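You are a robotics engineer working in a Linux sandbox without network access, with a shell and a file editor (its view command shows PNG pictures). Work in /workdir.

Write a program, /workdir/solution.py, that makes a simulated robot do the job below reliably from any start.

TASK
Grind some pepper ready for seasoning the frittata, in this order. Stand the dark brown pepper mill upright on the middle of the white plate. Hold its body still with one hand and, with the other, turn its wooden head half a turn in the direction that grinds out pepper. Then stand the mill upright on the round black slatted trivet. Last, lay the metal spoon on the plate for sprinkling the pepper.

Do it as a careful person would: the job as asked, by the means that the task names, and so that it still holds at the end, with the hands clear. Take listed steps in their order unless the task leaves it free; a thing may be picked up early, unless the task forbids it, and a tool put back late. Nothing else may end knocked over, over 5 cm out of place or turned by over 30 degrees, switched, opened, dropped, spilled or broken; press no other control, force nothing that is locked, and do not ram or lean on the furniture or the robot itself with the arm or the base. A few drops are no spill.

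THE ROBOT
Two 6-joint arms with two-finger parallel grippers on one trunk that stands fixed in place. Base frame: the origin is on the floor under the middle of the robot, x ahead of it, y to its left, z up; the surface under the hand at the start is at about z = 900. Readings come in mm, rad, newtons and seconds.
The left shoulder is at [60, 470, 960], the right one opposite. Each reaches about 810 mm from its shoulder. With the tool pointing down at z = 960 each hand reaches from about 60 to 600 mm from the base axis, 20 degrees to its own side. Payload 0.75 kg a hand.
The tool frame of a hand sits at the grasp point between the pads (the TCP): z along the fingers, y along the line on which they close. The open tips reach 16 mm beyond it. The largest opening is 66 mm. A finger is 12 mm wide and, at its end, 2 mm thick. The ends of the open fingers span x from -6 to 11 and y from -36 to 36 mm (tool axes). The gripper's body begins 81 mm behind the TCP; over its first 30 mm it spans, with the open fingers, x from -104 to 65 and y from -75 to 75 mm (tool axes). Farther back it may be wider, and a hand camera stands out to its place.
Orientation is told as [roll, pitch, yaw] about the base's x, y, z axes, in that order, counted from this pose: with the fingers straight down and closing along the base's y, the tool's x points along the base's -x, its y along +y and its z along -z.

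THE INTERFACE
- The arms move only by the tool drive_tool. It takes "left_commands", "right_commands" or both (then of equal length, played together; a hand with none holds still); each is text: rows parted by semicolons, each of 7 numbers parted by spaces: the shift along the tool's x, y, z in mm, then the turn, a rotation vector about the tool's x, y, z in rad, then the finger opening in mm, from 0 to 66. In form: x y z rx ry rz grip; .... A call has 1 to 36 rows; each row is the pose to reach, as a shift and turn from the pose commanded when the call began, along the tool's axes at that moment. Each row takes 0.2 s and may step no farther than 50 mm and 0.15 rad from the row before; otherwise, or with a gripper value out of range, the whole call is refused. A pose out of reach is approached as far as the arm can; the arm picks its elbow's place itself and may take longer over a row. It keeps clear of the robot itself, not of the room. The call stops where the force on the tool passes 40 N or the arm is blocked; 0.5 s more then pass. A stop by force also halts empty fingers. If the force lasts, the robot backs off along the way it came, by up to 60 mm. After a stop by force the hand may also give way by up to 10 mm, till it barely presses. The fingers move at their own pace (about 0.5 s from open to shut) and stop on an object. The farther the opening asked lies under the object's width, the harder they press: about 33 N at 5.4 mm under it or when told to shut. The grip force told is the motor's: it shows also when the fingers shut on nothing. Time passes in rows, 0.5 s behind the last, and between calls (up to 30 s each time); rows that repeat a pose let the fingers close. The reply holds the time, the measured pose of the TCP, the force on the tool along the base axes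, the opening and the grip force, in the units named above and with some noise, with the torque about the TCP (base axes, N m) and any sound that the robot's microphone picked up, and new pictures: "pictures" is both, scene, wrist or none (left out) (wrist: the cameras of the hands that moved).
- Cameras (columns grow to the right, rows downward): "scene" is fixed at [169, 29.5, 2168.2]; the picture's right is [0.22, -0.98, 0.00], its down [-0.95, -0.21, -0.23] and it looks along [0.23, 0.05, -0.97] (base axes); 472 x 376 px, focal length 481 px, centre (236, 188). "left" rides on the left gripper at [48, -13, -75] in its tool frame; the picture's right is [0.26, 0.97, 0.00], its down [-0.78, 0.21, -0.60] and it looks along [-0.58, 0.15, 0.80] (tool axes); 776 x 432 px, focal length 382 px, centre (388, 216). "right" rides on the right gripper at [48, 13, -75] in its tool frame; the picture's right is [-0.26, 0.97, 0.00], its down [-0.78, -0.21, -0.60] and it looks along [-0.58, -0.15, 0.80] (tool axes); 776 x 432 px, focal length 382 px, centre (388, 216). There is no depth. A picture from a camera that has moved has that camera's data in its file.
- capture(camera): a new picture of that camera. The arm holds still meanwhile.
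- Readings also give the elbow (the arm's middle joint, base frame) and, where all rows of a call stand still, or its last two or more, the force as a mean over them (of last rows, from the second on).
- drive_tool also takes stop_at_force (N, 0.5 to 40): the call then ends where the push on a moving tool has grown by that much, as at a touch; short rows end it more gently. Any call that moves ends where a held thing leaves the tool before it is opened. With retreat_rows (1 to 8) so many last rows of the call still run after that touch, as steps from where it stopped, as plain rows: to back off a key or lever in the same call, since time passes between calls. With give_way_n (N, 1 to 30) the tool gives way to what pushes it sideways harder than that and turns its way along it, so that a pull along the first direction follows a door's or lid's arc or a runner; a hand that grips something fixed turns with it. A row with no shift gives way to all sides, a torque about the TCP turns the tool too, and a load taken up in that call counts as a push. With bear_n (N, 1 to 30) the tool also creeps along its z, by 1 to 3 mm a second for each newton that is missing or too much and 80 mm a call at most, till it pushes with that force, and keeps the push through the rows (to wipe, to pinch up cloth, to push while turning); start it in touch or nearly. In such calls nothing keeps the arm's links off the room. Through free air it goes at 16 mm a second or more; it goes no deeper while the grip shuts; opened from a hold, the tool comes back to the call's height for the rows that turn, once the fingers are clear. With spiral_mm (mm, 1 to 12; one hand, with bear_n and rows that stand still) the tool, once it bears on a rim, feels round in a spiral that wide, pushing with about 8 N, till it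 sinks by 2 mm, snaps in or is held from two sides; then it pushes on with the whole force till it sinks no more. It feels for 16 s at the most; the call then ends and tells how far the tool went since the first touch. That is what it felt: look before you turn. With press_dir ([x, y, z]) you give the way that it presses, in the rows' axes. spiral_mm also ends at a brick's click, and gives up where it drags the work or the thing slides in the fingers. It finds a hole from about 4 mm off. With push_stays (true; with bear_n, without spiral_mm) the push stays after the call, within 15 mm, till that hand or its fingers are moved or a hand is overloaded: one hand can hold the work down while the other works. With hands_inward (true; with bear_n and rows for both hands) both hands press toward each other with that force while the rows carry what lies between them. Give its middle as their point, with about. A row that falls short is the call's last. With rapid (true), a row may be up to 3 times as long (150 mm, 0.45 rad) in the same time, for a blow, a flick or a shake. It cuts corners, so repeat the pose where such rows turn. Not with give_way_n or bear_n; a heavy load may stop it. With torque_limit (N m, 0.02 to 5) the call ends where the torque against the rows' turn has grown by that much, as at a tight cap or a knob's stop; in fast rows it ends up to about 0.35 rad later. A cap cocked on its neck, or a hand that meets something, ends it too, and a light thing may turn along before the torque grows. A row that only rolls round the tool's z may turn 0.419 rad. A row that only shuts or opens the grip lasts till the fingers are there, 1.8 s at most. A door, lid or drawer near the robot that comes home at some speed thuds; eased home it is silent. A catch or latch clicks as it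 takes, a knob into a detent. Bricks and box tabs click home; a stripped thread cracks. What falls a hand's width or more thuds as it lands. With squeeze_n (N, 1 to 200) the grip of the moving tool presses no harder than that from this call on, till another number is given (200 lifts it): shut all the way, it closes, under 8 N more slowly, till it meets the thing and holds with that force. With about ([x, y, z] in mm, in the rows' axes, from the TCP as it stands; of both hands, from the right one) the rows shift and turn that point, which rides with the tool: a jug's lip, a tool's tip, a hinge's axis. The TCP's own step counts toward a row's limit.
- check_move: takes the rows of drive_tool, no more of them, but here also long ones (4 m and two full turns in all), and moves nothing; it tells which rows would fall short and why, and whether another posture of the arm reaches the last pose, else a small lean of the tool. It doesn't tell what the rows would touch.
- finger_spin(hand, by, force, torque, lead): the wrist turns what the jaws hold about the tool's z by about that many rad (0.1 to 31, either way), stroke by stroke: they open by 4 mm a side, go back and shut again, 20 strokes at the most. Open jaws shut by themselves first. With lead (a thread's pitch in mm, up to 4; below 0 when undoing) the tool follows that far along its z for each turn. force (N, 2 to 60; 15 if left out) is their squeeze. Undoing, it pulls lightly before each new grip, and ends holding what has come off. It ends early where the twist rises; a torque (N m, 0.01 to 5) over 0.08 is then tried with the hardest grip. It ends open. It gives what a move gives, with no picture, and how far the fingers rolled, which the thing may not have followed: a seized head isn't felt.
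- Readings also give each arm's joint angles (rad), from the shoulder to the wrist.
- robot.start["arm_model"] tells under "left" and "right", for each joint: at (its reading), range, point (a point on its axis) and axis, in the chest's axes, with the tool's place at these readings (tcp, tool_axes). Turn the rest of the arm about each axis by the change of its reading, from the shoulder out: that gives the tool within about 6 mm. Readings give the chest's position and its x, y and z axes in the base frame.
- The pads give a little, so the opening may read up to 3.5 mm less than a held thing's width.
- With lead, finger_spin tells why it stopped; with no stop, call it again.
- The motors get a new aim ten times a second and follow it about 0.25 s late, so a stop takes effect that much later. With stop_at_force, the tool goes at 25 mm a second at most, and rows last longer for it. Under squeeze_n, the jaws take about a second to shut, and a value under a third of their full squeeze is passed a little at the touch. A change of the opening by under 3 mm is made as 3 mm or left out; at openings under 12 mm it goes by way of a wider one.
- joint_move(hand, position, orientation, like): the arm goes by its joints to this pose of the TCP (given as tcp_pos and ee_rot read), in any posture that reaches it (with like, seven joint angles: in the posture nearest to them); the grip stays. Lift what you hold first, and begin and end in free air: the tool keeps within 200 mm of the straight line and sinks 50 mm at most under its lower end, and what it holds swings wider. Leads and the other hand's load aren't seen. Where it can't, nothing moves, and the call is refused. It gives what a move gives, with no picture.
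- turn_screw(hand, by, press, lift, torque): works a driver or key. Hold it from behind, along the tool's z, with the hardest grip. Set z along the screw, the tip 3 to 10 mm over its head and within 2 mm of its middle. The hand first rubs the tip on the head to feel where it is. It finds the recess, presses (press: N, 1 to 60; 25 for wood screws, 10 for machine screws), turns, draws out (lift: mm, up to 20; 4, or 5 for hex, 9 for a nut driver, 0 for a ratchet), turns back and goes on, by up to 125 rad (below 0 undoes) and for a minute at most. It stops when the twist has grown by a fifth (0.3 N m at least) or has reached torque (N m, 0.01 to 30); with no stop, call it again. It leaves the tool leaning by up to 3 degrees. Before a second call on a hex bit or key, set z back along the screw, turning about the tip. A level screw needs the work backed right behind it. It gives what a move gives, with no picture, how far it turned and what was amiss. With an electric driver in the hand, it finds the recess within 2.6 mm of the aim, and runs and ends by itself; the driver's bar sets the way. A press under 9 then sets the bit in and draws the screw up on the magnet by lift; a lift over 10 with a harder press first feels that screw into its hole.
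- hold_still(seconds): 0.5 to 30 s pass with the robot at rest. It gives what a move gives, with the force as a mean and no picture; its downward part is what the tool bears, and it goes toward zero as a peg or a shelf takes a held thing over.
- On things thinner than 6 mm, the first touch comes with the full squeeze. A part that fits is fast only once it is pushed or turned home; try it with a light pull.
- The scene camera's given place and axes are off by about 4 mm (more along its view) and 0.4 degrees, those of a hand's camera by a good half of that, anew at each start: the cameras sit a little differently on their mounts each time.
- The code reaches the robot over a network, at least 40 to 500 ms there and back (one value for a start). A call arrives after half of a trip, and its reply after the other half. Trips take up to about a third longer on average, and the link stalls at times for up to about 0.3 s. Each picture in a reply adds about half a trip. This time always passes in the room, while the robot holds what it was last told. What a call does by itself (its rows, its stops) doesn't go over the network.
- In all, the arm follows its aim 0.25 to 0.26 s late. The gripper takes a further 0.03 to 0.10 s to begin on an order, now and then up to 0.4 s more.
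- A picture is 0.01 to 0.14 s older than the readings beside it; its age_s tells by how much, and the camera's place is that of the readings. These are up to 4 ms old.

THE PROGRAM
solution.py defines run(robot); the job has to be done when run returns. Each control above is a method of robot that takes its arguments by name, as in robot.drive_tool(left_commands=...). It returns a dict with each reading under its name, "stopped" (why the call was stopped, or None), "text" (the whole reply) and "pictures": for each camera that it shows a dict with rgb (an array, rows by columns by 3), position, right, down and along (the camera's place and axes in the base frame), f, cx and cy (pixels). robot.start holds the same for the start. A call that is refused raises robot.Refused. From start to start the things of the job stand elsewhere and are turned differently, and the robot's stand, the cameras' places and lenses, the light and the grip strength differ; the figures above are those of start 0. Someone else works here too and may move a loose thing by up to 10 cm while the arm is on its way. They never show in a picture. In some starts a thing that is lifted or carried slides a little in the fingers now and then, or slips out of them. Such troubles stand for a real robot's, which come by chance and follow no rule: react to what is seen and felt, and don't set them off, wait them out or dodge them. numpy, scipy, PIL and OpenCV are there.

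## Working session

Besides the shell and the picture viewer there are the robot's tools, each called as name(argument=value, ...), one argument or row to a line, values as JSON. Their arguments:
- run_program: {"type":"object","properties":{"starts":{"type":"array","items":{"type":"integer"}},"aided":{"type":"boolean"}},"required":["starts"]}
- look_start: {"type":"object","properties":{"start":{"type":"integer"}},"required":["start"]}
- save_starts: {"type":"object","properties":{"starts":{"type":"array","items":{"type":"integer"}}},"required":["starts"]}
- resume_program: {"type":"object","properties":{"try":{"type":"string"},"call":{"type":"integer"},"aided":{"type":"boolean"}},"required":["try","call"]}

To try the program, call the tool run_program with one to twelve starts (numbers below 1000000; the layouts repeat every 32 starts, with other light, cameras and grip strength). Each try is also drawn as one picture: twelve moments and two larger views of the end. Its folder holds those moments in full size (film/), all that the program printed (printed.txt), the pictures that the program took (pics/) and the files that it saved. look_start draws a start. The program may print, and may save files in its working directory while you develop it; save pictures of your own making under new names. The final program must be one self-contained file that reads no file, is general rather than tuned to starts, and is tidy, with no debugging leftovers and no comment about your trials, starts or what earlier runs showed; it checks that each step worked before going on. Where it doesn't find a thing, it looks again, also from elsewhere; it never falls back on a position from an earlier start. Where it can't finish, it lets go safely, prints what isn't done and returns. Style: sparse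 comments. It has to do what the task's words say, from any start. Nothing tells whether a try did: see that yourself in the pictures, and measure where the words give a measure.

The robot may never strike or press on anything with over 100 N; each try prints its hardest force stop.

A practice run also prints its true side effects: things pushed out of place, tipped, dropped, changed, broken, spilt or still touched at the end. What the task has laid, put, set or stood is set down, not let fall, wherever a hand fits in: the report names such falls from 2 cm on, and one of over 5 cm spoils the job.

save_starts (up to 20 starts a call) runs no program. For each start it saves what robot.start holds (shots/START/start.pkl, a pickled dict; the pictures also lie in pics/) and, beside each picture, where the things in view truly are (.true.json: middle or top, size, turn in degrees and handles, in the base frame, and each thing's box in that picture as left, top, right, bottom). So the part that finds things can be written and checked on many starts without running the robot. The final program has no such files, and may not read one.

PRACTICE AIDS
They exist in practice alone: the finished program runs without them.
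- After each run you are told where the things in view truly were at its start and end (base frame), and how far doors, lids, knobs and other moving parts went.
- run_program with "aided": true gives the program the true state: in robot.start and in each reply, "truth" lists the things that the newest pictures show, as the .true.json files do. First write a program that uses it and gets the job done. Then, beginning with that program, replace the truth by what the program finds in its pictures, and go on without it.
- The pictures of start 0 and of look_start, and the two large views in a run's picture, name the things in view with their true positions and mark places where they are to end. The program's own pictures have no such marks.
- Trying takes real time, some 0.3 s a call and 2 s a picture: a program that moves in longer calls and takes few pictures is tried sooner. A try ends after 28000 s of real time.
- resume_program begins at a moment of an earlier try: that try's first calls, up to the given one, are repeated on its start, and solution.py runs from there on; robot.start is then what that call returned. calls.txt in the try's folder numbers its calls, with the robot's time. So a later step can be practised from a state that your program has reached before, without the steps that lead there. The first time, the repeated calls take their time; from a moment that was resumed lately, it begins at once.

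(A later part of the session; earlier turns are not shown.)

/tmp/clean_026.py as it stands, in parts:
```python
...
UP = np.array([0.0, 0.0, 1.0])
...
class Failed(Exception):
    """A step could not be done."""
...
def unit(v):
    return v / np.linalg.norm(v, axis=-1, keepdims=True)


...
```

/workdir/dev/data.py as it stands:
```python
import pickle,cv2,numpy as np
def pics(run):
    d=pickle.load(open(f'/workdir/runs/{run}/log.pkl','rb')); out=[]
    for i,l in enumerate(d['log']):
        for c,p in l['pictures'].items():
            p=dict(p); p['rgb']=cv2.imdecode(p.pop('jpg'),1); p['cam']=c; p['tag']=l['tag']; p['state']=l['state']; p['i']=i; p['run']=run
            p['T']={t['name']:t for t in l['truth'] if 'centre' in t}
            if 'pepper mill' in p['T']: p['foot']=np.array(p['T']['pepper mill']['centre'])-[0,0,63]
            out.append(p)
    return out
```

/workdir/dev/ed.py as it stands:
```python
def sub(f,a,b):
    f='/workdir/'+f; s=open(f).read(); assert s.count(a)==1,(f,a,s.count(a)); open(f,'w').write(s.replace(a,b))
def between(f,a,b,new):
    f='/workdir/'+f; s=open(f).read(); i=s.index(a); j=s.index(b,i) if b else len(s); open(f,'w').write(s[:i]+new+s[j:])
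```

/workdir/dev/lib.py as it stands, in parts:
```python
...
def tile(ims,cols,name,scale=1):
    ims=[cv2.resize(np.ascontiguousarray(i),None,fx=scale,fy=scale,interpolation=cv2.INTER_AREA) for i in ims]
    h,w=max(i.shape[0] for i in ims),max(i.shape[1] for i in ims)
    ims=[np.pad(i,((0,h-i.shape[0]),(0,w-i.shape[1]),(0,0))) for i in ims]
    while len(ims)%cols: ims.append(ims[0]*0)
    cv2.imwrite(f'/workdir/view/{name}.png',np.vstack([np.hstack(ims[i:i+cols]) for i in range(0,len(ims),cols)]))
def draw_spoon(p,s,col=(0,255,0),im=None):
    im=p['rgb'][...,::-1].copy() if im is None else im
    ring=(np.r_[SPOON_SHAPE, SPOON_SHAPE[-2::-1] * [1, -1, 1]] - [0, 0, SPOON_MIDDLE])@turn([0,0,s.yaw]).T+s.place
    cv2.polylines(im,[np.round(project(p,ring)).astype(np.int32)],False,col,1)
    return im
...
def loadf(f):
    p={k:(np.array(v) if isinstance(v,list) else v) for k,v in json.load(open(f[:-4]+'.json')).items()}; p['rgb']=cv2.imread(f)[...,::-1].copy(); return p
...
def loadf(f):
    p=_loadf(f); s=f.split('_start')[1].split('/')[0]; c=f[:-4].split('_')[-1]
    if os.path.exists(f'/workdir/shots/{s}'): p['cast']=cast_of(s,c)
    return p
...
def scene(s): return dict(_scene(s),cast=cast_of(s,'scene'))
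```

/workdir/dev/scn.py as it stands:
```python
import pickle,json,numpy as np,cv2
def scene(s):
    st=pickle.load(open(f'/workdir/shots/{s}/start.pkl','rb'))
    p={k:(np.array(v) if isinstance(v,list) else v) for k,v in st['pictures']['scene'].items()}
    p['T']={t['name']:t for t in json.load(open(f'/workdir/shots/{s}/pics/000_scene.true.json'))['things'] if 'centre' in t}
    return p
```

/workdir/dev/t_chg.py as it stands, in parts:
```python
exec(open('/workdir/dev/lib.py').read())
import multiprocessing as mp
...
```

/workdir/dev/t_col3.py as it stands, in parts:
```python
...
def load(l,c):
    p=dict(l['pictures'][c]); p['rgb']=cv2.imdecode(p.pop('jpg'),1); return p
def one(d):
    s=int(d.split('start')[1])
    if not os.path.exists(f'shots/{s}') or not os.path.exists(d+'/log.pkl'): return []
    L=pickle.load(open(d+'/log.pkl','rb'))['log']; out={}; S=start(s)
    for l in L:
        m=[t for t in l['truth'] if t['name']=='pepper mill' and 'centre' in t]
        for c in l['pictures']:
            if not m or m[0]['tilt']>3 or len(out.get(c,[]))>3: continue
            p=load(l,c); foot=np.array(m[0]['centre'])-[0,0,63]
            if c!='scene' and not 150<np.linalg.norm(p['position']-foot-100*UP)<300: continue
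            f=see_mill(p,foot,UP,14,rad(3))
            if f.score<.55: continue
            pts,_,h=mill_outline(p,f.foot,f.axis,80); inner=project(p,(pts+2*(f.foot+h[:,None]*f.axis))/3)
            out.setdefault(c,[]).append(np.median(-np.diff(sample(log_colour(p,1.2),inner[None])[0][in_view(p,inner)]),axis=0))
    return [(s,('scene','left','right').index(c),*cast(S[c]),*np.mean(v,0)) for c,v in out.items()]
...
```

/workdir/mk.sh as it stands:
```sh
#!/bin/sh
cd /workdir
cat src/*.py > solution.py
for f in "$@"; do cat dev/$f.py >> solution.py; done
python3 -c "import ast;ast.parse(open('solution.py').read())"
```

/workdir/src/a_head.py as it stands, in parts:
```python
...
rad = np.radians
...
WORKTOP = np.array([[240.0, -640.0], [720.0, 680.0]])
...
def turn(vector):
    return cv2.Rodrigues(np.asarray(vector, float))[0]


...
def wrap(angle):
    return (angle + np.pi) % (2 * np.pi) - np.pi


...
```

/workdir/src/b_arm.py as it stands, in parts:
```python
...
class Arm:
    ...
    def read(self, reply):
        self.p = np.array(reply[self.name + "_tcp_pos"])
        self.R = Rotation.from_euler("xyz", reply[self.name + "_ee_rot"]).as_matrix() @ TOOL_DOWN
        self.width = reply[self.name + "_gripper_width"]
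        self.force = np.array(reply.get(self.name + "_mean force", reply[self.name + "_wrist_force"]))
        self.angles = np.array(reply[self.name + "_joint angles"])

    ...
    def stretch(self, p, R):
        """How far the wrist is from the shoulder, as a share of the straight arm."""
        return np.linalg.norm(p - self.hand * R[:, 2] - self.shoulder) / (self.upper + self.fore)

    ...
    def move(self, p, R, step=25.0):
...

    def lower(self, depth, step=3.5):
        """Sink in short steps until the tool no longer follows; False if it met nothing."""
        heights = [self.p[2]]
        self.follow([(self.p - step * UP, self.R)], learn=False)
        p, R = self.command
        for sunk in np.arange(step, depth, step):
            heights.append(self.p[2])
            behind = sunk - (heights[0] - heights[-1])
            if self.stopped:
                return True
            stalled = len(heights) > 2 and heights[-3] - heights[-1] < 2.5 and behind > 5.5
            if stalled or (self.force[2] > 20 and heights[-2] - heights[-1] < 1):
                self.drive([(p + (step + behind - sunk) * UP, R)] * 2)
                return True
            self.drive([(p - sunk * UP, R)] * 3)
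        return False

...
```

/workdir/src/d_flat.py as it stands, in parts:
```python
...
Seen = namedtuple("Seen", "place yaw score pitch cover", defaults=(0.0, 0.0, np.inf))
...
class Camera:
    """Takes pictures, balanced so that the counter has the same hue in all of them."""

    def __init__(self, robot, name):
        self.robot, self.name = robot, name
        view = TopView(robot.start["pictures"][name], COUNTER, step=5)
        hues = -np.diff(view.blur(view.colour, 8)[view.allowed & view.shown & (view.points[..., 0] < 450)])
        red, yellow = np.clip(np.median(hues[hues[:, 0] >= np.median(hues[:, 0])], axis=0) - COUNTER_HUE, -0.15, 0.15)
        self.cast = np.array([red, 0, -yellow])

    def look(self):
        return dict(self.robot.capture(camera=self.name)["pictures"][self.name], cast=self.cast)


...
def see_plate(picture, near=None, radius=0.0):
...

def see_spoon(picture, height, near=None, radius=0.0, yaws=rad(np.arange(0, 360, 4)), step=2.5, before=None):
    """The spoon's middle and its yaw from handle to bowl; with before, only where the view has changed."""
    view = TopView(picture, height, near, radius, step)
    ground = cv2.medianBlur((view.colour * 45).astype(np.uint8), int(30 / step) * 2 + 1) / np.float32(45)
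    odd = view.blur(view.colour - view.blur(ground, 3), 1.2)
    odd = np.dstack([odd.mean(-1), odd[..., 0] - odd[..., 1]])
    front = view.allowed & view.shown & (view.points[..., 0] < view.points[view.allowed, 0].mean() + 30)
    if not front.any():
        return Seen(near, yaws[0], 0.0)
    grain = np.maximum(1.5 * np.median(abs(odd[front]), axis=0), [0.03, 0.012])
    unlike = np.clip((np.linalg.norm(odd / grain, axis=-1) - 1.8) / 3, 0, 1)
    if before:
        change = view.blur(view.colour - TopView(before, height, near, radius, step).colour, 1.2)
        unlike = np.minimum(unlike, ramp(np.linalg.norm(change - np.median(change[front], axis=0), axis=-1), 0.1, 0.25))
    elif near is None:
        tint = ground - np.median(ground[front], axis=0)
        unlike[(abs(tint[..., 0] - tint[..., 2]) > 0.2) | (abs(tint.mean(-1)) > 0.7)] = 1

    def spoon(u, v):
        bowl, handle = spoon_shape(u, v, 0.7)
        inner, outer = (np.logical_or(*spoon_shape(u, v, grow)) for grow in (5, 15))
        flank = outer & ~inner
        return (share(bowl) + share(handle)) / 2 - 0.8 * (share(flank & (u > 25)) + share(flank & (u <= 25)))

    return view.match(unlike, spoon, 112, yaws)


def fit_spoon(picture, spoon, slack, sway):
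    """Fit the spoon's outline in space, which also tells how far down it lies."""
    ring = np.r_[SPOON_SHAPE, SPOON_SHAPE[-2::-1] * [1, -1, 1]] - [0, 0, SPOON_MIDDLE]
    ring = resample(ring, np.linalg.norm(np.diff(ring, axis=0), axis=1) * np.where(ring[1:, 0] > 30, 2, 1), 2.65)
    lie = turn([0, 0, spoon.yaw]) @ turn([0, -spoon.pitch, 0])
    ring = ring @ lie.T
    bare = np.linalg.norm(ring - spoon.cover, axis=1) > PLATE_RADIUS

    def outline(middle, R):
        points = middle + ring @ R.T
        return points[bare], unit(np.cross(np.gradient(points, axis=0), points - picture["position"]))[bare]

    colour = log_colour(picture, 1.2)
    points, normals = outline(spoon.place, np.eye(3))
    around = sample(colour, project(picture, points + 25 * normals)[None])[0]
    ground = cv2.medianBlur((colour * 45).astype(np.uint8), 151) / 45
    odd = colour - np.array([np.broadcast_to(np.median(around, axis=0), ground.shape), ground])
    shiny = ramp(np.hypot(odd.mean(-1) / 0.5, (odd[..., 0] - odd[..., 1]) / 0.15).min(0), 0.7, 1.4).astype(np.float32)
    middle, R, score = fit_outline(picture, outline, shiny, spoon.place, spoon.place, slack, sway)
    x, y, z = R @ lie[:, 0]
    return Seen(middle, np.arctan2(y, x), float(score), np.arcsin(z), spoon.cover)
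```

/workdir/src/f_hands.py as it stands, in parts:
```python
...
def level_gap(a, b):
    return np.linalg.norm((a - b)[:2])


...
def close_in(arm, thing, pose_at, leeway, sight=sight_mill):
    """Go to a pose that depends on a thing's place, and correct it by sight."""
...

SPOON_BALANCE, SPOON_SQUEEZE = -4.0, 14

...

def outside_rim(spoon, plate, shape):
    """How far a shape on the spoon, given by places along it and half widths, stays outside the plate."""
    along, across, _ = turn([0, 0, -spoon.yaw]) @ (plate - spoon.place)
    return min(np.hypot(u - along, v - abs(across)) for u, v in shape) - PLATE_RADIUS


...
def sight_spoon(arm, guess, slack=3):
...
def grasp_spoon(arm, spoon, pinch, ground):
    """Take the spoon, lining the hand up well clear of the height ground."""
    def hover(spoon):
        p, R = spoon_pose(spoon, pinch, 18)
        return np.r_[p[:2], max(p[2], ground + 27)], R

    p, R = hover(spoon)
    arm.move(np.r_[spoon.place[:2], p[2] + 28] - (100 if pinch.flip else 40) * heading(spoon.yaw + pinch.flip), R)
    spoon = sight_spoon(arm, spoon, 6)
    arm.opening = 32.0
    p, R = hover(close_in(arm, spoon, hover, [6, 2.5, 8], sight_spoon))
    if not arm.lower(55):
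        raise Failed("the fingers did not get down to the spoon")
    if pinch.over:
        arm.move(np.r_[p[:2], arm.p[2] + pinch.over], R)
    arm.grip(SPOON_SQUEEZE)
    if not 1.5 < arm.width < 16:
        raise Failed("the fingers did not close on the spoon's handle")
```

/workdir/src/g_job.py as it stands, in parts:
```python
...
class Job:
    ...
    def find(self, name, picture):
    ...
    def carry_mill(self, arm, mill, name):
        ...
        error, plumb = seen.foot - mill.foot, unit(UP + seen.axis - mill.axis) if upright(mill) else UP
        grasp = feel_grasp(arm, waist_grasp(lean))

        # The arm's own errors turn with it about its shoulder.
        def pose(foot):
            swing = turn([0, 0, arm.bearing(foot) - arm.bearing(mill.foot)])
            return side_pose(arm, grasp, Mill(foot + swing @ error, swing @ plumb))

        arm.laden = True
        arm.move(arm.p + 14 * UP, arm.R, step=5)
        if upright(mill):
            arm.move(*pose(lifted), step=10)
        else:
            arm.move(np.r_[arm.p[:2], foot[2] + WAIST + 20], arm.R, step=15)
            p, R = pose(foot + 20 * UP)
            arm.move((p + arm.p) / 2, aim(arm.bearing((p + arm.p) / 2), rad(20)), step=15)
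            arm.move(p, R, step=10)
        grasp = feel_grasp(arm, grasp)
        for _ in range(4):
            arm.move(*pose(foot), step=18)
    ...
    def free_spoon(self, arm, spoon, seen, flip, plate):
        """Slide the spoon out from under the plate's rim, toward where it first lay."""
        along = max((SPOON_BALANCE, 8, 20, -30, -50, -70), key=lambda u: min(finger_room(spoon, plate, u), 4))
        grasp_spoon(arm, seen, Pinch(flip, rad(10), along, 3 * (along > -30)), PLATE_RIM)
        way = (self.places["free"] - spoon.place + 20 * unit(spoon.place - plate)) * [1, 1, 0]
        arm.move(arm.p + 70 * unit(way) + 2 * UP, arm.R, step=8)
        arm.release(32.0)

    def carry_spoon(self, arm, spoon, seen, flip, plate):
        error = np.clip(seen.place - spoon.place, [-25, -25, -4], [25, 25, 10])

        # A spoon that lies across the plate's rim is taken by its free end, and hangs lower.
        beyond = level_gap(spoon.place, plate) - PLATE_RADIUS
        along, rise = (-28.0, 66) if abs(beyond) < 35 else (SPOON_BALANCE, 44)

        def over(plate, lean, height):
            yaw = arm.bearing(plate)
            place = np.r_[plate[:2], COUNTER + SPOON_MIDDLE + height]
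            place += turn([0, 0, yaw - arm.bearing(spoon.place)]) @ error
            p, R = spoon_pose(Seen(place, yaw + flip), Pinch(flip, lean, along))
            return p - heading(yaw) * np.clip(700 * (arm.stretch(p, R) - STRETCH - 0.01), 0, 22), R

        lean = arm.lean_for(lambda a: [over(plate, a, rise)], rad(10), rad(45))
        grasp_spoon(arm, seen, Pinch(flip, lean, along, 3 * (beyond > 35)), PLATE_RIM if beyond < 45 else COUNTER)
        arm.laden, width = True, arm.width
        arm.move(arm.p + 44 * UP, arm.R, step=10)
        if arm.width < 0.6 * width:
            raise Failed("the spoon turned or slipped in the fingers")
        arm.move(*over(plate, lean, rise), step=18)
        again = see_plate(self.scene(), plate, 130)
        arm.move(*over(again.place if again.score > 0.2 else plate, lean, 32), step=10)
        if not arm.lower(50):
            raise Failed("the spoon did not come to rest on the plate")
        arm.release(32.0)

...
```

View /workdir/view/a.png

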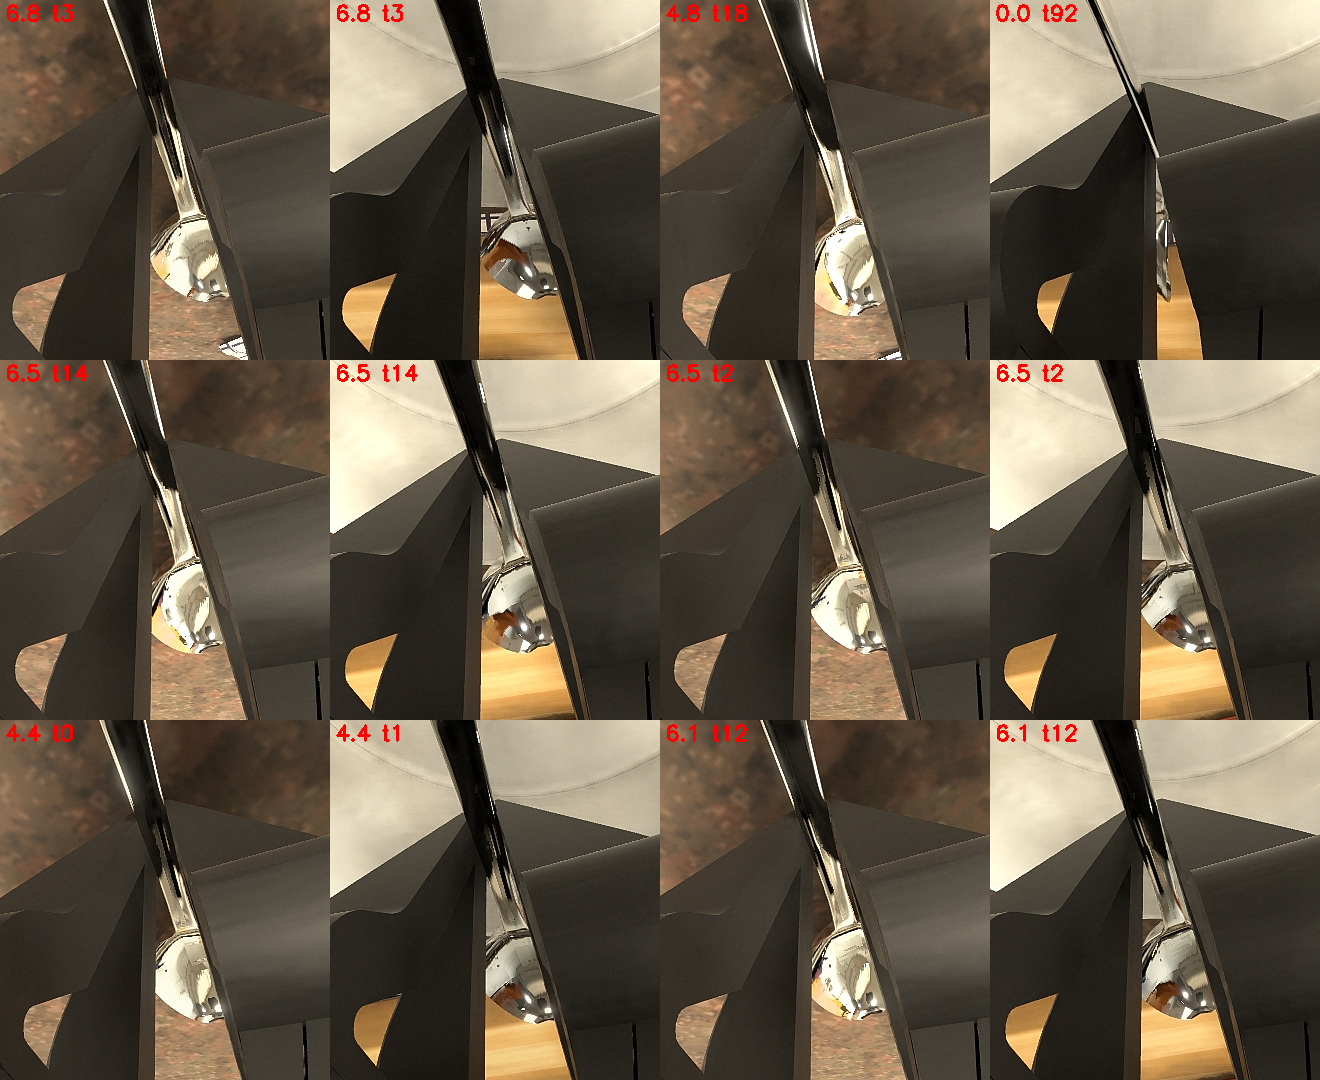

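```bash
cd /workdir && cat > /tmp/t.py <<'EOF'
exec(open('/workdir/dev/lib.py').read())
import multiprocessing as mp
src=open('/workdir/src/d_flat.py').read()
i=src.index('def fit_spoon'); f=src[i:].replace('def fit_spoon(picture, spoon, slack, sway)','def fit2(picture, spoon, slack, sway, roll)').replace('@ turn([0, -spoon.pitch, 0])','@ turn([0, -spoon.pitch, 0]) @ turn([roll,0,0])').replace('return Seen(middle, np.arctan2(y, x), float(score), np.arcsin(z), spoon.cover)','return score,np.degrees(np.arcsin((R@lie)[2,1])),middle,np.arctan2(y,x)')
exec(f)
def one(d):
    L=pickle.load(open(d+'/log.pkl','rb'))['log']; out=[]
    for l in L:
        if 'right' in l['pictures'] and l['state']['right_gripper_width']>20 and l['state']['right_tcp_pos'][2]<985:
            t=[t for t in l['truth'] if t['name']=='spoon' and 'tilt' in t]
            if not t or t[0]['centre'][2]>910: continue
            t=t[0]
            if level_gap(np.array(t['centre']),np.array(l['state']['right_tcp_pos']))>70 or l['state']['right_gripper_width']<60: continue
            p={k:np.array(v) if isinstance(v,list) else v for k,v in l['pictures']['right'].items()}; p['rgb']=cv2.imdecode(p['jpg'],1)
            try: s=sight_spoon(types.SimpleNamespace(look=lambda:p),Seen(np.array(t['centre']),rad(t['yaw'])),10)
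            except Failed: continue
            r=[fit2(p,s,2,rad(2.5),rad(a))[:2] for a in(-14,0,14)]
            out.append(f"t{t['tilt']} "+'/'.join(f'{a:.2f}' for a,b in r))
            if len(out)>=5: break
    return d[5:],out
for r in mp.Pool(4).map(one,sorted(glob.glob('runs/040_*')+glob.glob('runs/036_*')+glob.glob('runs/021_*'))): print(r)
EOF
python3 /tmp/t.py; python3 - <<'EOF'
import json,glob,collections
c=collections.Counter()
for f in glob.glob('/workdir/shots/*/pics/*scene.true.json'):
    j=json.load(open(f)); j=j if isinstance(j,list) else j.get('things',j)
    for t in j:
        if t['name']=='spoon' and 'tilt' in t: c[t['tilt']]+=1
print(c)
EOF
```

```text
('021_start22', [])
('021_start23', [])
('021_start24', [])
('021_start25', ['t0 0.54/0.77/0.70'])
('021_start26', [])
('021_start27', [])
('021_start28', [])
('021_start29', [])
('021_start30', [])
('021_start31', [])
('036_start212', ['t0 0.79/0.83/0.81', 't17 0.55/0.61/0.77', 't17 0.54/0.63/0.78', 't0 0.78/0.83/0.66', 't0 0.76/0.83/0.76'])
('036_start215', [])
('036_start216', [])
('036_start217', ['t0 0.57/0.82/0.76', 't0 0.58/0.81/0.74', 't4 0.58/0.79/0.77', 't17 0.52/0.58/0.65', 't17 0.54/0.57/0.63'])
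('036_start218', [])
('036_start219', ['t17 0.57/0.66/0.71'])
('036_start220', [])
('036_start222', [])
('040_start14', ['t0 0.64/0.82/0.78', 't17 0.53/0.57/0.70', 't17 0.50/0.55/0.68', 't17 0.58/0.63/0.59', 't17 0.50/0.59/0.69'])
('040_start21', ['t0 0.74/0.79/0.58', 't4 0.60/0.76/0.72', 't14 0.70/0.67/0.57', 't14 0.64/0.61/0.51', 't17 0.56/0.66/0.66'])
('040_start3', ['t0 0.72/0.82/0.66', 't17 0.53/0.57/0.80', 't14 0.82/0.76/0.60', 't4 0.66/0.82/0.80'])
('040_start7', ['t0 0.81/0.83/0.60', 't4 0.59/0.78/0.70', 't0 0.82/0.84/0.58'])
Counter({0: 152})
```

```bash
cd /workdir && for d in runs/040_*; do grep -E "TRUE spoon|held thing" $d/trace.txt | grep -B1 "STOPPED" | cut -c1-90; done; for s in 3 6 12; do grep -h "TRUE spoon" runs/016_start$s/trace.txt | cut -c1-80 | head -4; done; echo; grep -h "TRUE spoon" runs/021*/trace.txt runs/016*/trace.txt | awk '$6>930' | cut -c1-80 | head -30
```

```text
[372]    TRUE spoon [310.0, -413.0, 909.0] tilt 0 yaw -9.0
[373] STOPPED drive_tool stopped in row 7 (right hand): the held thing left the tool; the 
[325]    TRUE spoon [426.0, -249.0, 909.0] tilt 0 yaw 64.0
[327] STOPPED drive_tool stopped in row 4 (right hand): the held thing left the tool; the 
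[77]    TRUE spoon [416.0, -214.0, 909.0] tilt 1 yaw -31.0
[79] STOPPED drive_tool stopped in row 6 (right hand): the held thing left the tool; the c
[3]    TRUE spoon [362.0, -430.0, 909.0] tilt 0 yaw -19.0
[117]    TRUE spoon [369.0, -508.0, 909.0] tilt 17 yaw -17.0
[135]    TRUE spoon [339.0, -227.0, 934.0] tilt 7 yaw 43.0
[148]    TRUE spoon [336.0, -223.0, 922.0] tilt 6 yaw 43.0
[3]    TRUE spoon [367.0, -144.0, 909.0] tilt 0 yaw -135.0
[118]    TRUE spoon [312.0, -227.0, 909.0] tilt 3 yaw -135.0
[122]    TRUE spoon [312.0, -227.0, 909.0] tilt 4 yaw -135.0
[143]    TRUE spoon [375.0, 136.0, 947.0] tilt 16 yaw -121.0
[3]    TRUE spoon [414.0, -207.0, 909.0] tilt 0 yaw -49.0
[129]    TRUE spoon [364.0, -290.0, 909.0] tilt 8 yaw -46.0
[133]    TRUE spoon [365.0, -290.0, 909.0] tilt 14 yaw -46.0
[153]    TRUE spoon [387.0, 24.0, 947.0] tilt 8 yaw 53.0

[147]    TRUE spoon [382.0, 41.0, 943.0] tilt 14 yaw -128.0
[135]    TRUE spoon [366.0, 51.0, 938.0] tilt 9 yaw -122.0
[137]    TRUE spoon [383.0, 40.0, 944.0] tilt 10 yaw -130.0
[144]    TRUE spoon [363.0, 88.0, 951.0] tilt 4 yaw 61.0
[137]    TRUE spoon [384.0, 38.0, 940.0] tilt 12 yaw -123.0
[137]    TRUE spoon [361.0, 31.0, 951.0] tilt 15 yaw -122.0
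[140]    TRUE spoon [384.0, 44.0, 948.0] tilt 20 yaw -127.0
[144]    TRUE spoon [382.0, 55.0, 948.0] tilt 28 yaw -114.0
[142]    TRUE spoon [346.0, 25.0, 950.0] tilt 17 yaw -117.0
[136]    TRUE spoon [367.0, 147.0, 949.0] tilt 2 yaw -118.0
[139]    TRUE spoon [331.0, 44.0, 951.0] tilt 8 yaw 58.0
[153]    TRUE spoon [387.0, 24.0, 947.0] tilt 8 yaw 53.0
[135]    TRUE spoon [377.0, 43.0, 950.0] tilt 12 yaw -123.0
[137]    TRUE spoon [378.0, 42.0, 946.0] tilt 21 yaw 59.0
[136]    TRUE spoon [398.0, 128.0, 946.0] tilt 2 yaw -117.0
[140]    TRUE spoon [380.0, 135.0, 945.0] tilt 20 yaw 65.0
[135]    TRUE spoon [339.0, -227.0, 934.0] tilt 7 yaw 43.0
[143]    TRUE spoon [375.0, 136.0, 947.0] tilt 16 yaw -121.0
[166]    TRUE spoon [377.0, 101.0, 944.0] tilt 17 yaw 58.0
[131]    TRUE spoon [377.0, -153.0, 958.0] tilt 22 yaw 46.0
```

```bash
cd /workdir && cat > /tmp/e.py <<'EOF'
exec(open('/workdir/dev/ed.py').read())
between('src/f_hands.py','SPOON_BALANCE, SPOON_SQUEEZE','def outside_rim','''SPOON_BALANCE, SPOON_SQUEEZE = -2.0, 14

# Half a turn of the hand or none, its lean along the spoon, and how far from the spoon's middle it grips.
Pinch = namedtuple("Pinch", "flip lean along")


''')
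sub('src/f_hands.py','''    p, R = hover(close_in(arm, spoon, hover, [6, 2.5, 8], sight_spoon))
''','''    close_in(arm, spoon, hover, [6, 2.5, 8], sight_spoon)
''')
sub('src/f_hands.py','''    if pinch.over:
        arm.move(np.r_[p[:2], arm.p[2] + pinch.over], R)
''','')
sub('src/g_job.py','Pinch(flip, rad(10), along, 3 * (along > -30))','Pinch(flip, rad(10), along)')
sub('src/g_job.py','70 * unit(way) + 2 * UP','70 * unit(way) + 4 * UP')
sub('src/g_job.py','Pinch(flip, lean, along, 3 * (beyond > 35))','Pinch(flip, lean, along)')
sub('src/g_job.py','''        arm.laden, width = True, arm.width
        arm.move(arm.p + 44 * UP, arm.R, step=10)
        if arm.width < 0.6 * width:
            raise Failed("the spoon turned or slipped in the fingers")
        arm.move(*over(plate, lean, rise), step=18)
''','''        arm.laden = True
        arm.move(arm.p + 44 * UP, arm.R, step=10)
        arm.move(*over(plate, lean, rise), step=18)
''')
sub('src/b_arm.py','''    def lower(self, depth, step=3.5):
        """Sink in short steps until the tool no longer follows; False if it met nothing."""
        heights = [self.p[2]]
''','''    def lower(self, depth):
        """Sink in short steps until the tool no longer follows; False if it met nothing."""
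        step = min(3.5, 6 * self.stretch(self.p, self.R))
        heights = [self.p[2]]
''')
sub('src/b_arm.py','heights[-3] - heights[-1] < 2.5 and behind > 5.5','heights[-3] - heights[-1] < 0.7 * step and behind > 1.57 * step')
EOF
python3 /tmp/e.py; cat dev/t_scene.py; diff <(sed -n '/def carry_spoon/,/def clear/p' src/g_job.py) <(sed -n '/def carry_spoon/,/def clear/p' /tmp/clean_026.py) | head -5
```

```text
exec(open('/workdir/dev/lib.py').read())
import os
for s in sorted(int(x) for x in os.listdir('shots')):
    p=scene(s); T=p['T']
    a=see_plate(p); b=see_trivet(p); c=see_spoon(p,908); t0=time.time(); m=spot_mill(p,lambda q:932); t=time.time()-t0
    e=lambda x,n:(x-T[n]['centre'])[:2] if n in T else np.zeros(2)*np.nan
    o=e(a.place,'dinner plate')
    E=[e(b.place,'trivet')-o,e(c.place,'spoon')-o,e(m.foot,'pepper mill')-o]
    if s>31 and (min(a.score,b.score)<.68 or c.score<.55) or m.score<0.6 or m.axis[2]<.9 or np.nanmax(np.abs(E))>7 or np.isnan(E).any():
        print(s,'%.2f %.2f %.2f %.2f'%(a.score,b.score,c.score,m.score),o,*E,m.axis,round(np.degrees(wrap(c.yaw-rad(T['spoon']['yaw'])))),p['position'].round(),'%.2f'%t)
1c1,7
<     def carry_spoon(self, arm, spoon, seen, flip, plate):
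---
>     def carry_spoon(self, arm, spoon, plate):
>         flip = np.pi * (np.cos(spoon.yaw - arm.bearing(spoon.place)) < 0)
```

```bash
cd /workdir && cat > dev/t_scene.py <<'EOF'
exec(open('/workdir/dev/lib.py').read())
import multiprocessing as mp
def one(s):
    p=scene(s); T=p['T']
    job=Job.__new__(Job); job.places,job.empty,job.before={},[],None; job.views=lambda first:[[first]]
    R={}
    for n in('plate','trivet','mill','spoon'):
        try: R[n]=job.find(n,p)
        except Failed: return s,f'{n} not found',None
    e=lambda x,n:(x-T[n]['centre'])[:2] if n in T else np.zeros(2)*np.nan
    o=e(R['plate'].place,'dinner plate')
    E=[e(R['trivet'].place,'trivet')-o,e(R['spoon'].place,'spoon')-o,e(R['mill'].foot,'pepper mill')-o]
    dy=np.degrees(wrap(R['spoon'].yaw-rad(T['spoon']['yaw'])))
    sc=[R[n].score for n in R]
    bad=np.nanmax(np.abs(E))>8 or abs(dy)>6 or R['mill'].axis[2]<.99 or abs(R['mill'].foot[2]-938)>10
    return s,(f"{np.round(sc,2).tolist()} {o} {E} {dy:.0f} {R['mill'].foot}" if bad else ''),sc
R=mp.Pool(os.cpu_count()).map(one,sorted(int(x) for x in os.listdir('shots')))
for s,t,sc in R:
    if t: print(s,t)
S=np.array([r[2] for r in R if r[2]]); np.set_printoptions(precision=2); print(len(S),np.percentile(S,[0,2,10,50],axis=0))
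EOF
nproc; time timeout 570 python3 dev/t_scene.py
```

```text
2
8 [0.9, 0.79, 0.66, 0.65] [-9.4  4.9] [array([-0.2,  0.2]), array([1.5, 0.3]), array([ 0.3, -1.3])] -6 [ 582.9 -128.4  935.3]
21 [0.85, 0.76, 0.65, 0.56] [6.4 8.1] [array([ 0.6, -0.8]), array([-9.3, -6.4]), array([ 1.7, -1.1])] -2 [600.2  75.  935.3]
40 [0.94, 0.69, 0.66, 0.58] [11.  12.2] [array([-2.1, -3.5]), array([2. , 2.8]), array([-1.5, -1.3])] -6 [ 601.5 -121.1  936.5]
104 [0.8, 0.77, 0.61, 0.65] [ 1.4 -4. ] [array([0.2, 2. ]), array([-0.2, -1.6]), array([ 0.9, -1.8])] -6 [ 594.2 -137.8  935.1]
309 [0.88, 0.77, 0.69, 0.53] [13.   2.2] [array([0. , 0.1]), array([-11.2,  -7.8]), array([ 1.6, -0.4])] -2 [606.7  69.8 935.9]
412 spoon not found
444 [0.88, 0.78, 0.65, 0.45] [-8.7  2.8] [array([-2.1, -0.5]), array([12. ,  5.5]), array([1.6, 1.1])] 5 [584.9  71.9 935.7]
151 [[0.64 0.62 0.51 0.45]
 [0.71 0.69 0.57 0.51]
 [0.77 0.73 0.61 0.58]
 [0.87 0.79 0.68 0.72]]
real	6m31.286s
user	12m34.568s
sys	0m8.957s
```

```bash
cd /workdir && cat > /tmp/t.py <<'EOF'
exec(open('/workdir/dev/lib.py').read())
p=scene(412); T=p['T']; print(T['spoon'],p['cast']); s=see_spoon(p,910); print(s)
s2=see_spoon(p,910,np.array(T['spoon']['centre']),30); print(s2)
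tile([draw_spoon(p,s)],1,'a',2.5)
EOF
python3 /tmp/t.py
```

```text
{'name': 'spoon', 'centre': [305.0, -239.0, 909.0], 'size': [189.0, 39.0, 18.0], 'yaw': -145.0, 'tilt': 0, 'foot_top_z': [900.0, 918.0], 'handles': [[327.0, -224.0, 908.0]], 'box': [186, 39, 234, 102]} [ 0.  0. -0.]
Seen(place=array([ 324. , -223.9,  910. ]), yaw=np.float64(3.7699111843077517), score=0.3372085690498352, pitch=0.0, cover=inf)
Seen(place=array([ 327.7, -224. ,  910. ]), yaw=np.float64(3.839724354387525), score=0.28748443722724915, pitch=0.0, cover=inf)
```

View /workdir/view/a.png

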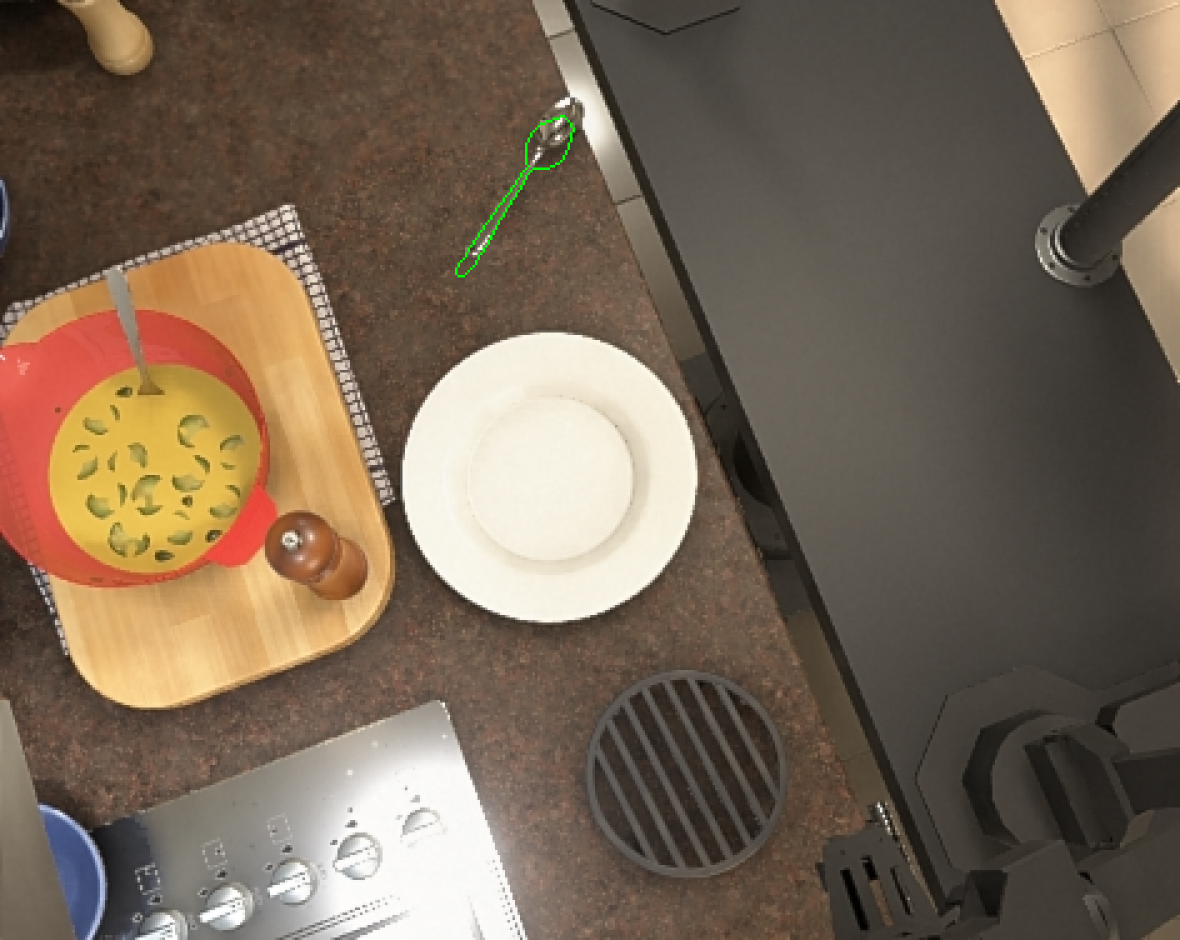

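```bash
cd /workdir && cat > /tmp/t.py <<'EOF'
exec(open('/workdir/dev/lib.py').read())
import multiprocessing as mp
src=open('/workdir/src/d_flat.py').read()
f=src[src.index('def see_spoon'):src.index('def fit_spoon')]
V={'base':f,
 'front':f.replace("    def spoon(u, v):","    unlike[view.points[..., 0] < WORKTOP[0, 0]] *= 0.4\n\n    def spoon(u, v):"),
 'tip':f.replace("flank = outer & ~inner","flank = outer & ~inner & (abs(u) < 85)"),
 'both':f.replace("flank = outer & ~inner","flank = outer & ~inner & (abs(u) < 85)").replace("    def spoon(u, v):","    unlike[view.points[..., 0] < WORKTOP[0, 0]] *= 0.4\n\n    def spoon(u, v):")}
F={}
for n,c in V.items():
    g=dict(globals()); exec(c,g); F[n]=g['see_spoon']
def one(s):
    p=scene(s); T=p['T']; t=np.array(T['spoon']['centre']); o=see_plate(p).place-T['dinner plate']['centre']
    out=[]
    for n in F:
        r=F[n](p,910); out.append((r.score,level_gap(r.place-o,t),abs(np.degrees(wrap(r.yaw-rad(T['spoon']['yaw']))))))
    return out
S=sorted(int(x) for x in os.listdir('shots'))
S=[s for s in S if scene(s)['T']['spoon']['centre'][0]<335 or s%6==0]
R=np.array(mp.Pool(2).map(one,S)); np.set_printoptions(precision=2)
for i,n in enumerate(F): print(n,np.percentile(R[:,i,0],[0,3,10,50]),np.percentile(R[:,i,1],[50,90,100]),R[:,i,2].max())
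for s,r in zip(S,R):
    if r[0,0]<.56: print(s,r[:,0],r[:,1])
print(see_spoon(loadf('/workdir/shots/412/pics/000_right.png'.replace('/shots/412','/shots/412')),910) if 0 else '')
EOF
time timeout 570 python3 /tmp/t.py
```

```text
base [0.34 0.45 0.54 0.73] [ 2.6   4.94 23.29] 4.999999999999995
front [0.47 0.5  0.55 0.73] [2.6  5.89 9.68] 4.999999999999995
tip [0.45 0.51 0.57 0.73] [ 3.    4.75 23.06] 4.999999999999995
both [0.45 0.54 0.57 0.73] [ 3.    6.93 16.15] 4.999999999999995
28 [0.54 0.61 0.66 0.66] [1.09 0.27 4.59 4.52]
30 [0.54 0.54 0.56 0.54] [3.17 3.61 3.09 7.02]
60 [0.47 0.47 0.45 0.45] [2.38 2.38 3.5  3.5 ]
62 [0.46 0.55 0.54 0.59] [ 7.56  7.77 11.01 16.15]
412 [0.34 0.47 0.51 0.53] [23.29  9.05 21.25 15.79]
418 [0.56 0.59 0.6  0.61] [2.49 2.07 2.2  3.06]
430 [0.53 0.54 0.57 0.57] [3.07 3.08 3.38 3.38]
444 [0.45 0.53 0.52 0.55] [13.18  9.68 23.06  6.93]

real	1m28.514s
user	2m31.707s
sys	0m1.356s
```

```bash
cd /workdir && cat > /tmp/e.py <<'EOF'
exec(open('/workdir/dev/ed.py').read())
sub('src/d_flat.py','''(abs(tint.mean(-1)) > 0.7)] = 1
''','''(abs(tint.mean(-1)) > 0.7)] = 1
        unlike[view.points[..., 0] < WORKTOP[0, 0]] *= 0.4
''')
EOF
python3 /tmp/e.py; ./mk.sh; awk 'length>120' solution.py; python3 -m pyflakes solution.py 2>/dev/null; cp solution.py /tmp/clean_041.py; wc solution.py
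```

```text
 1128  6629 52395 solution.py
```

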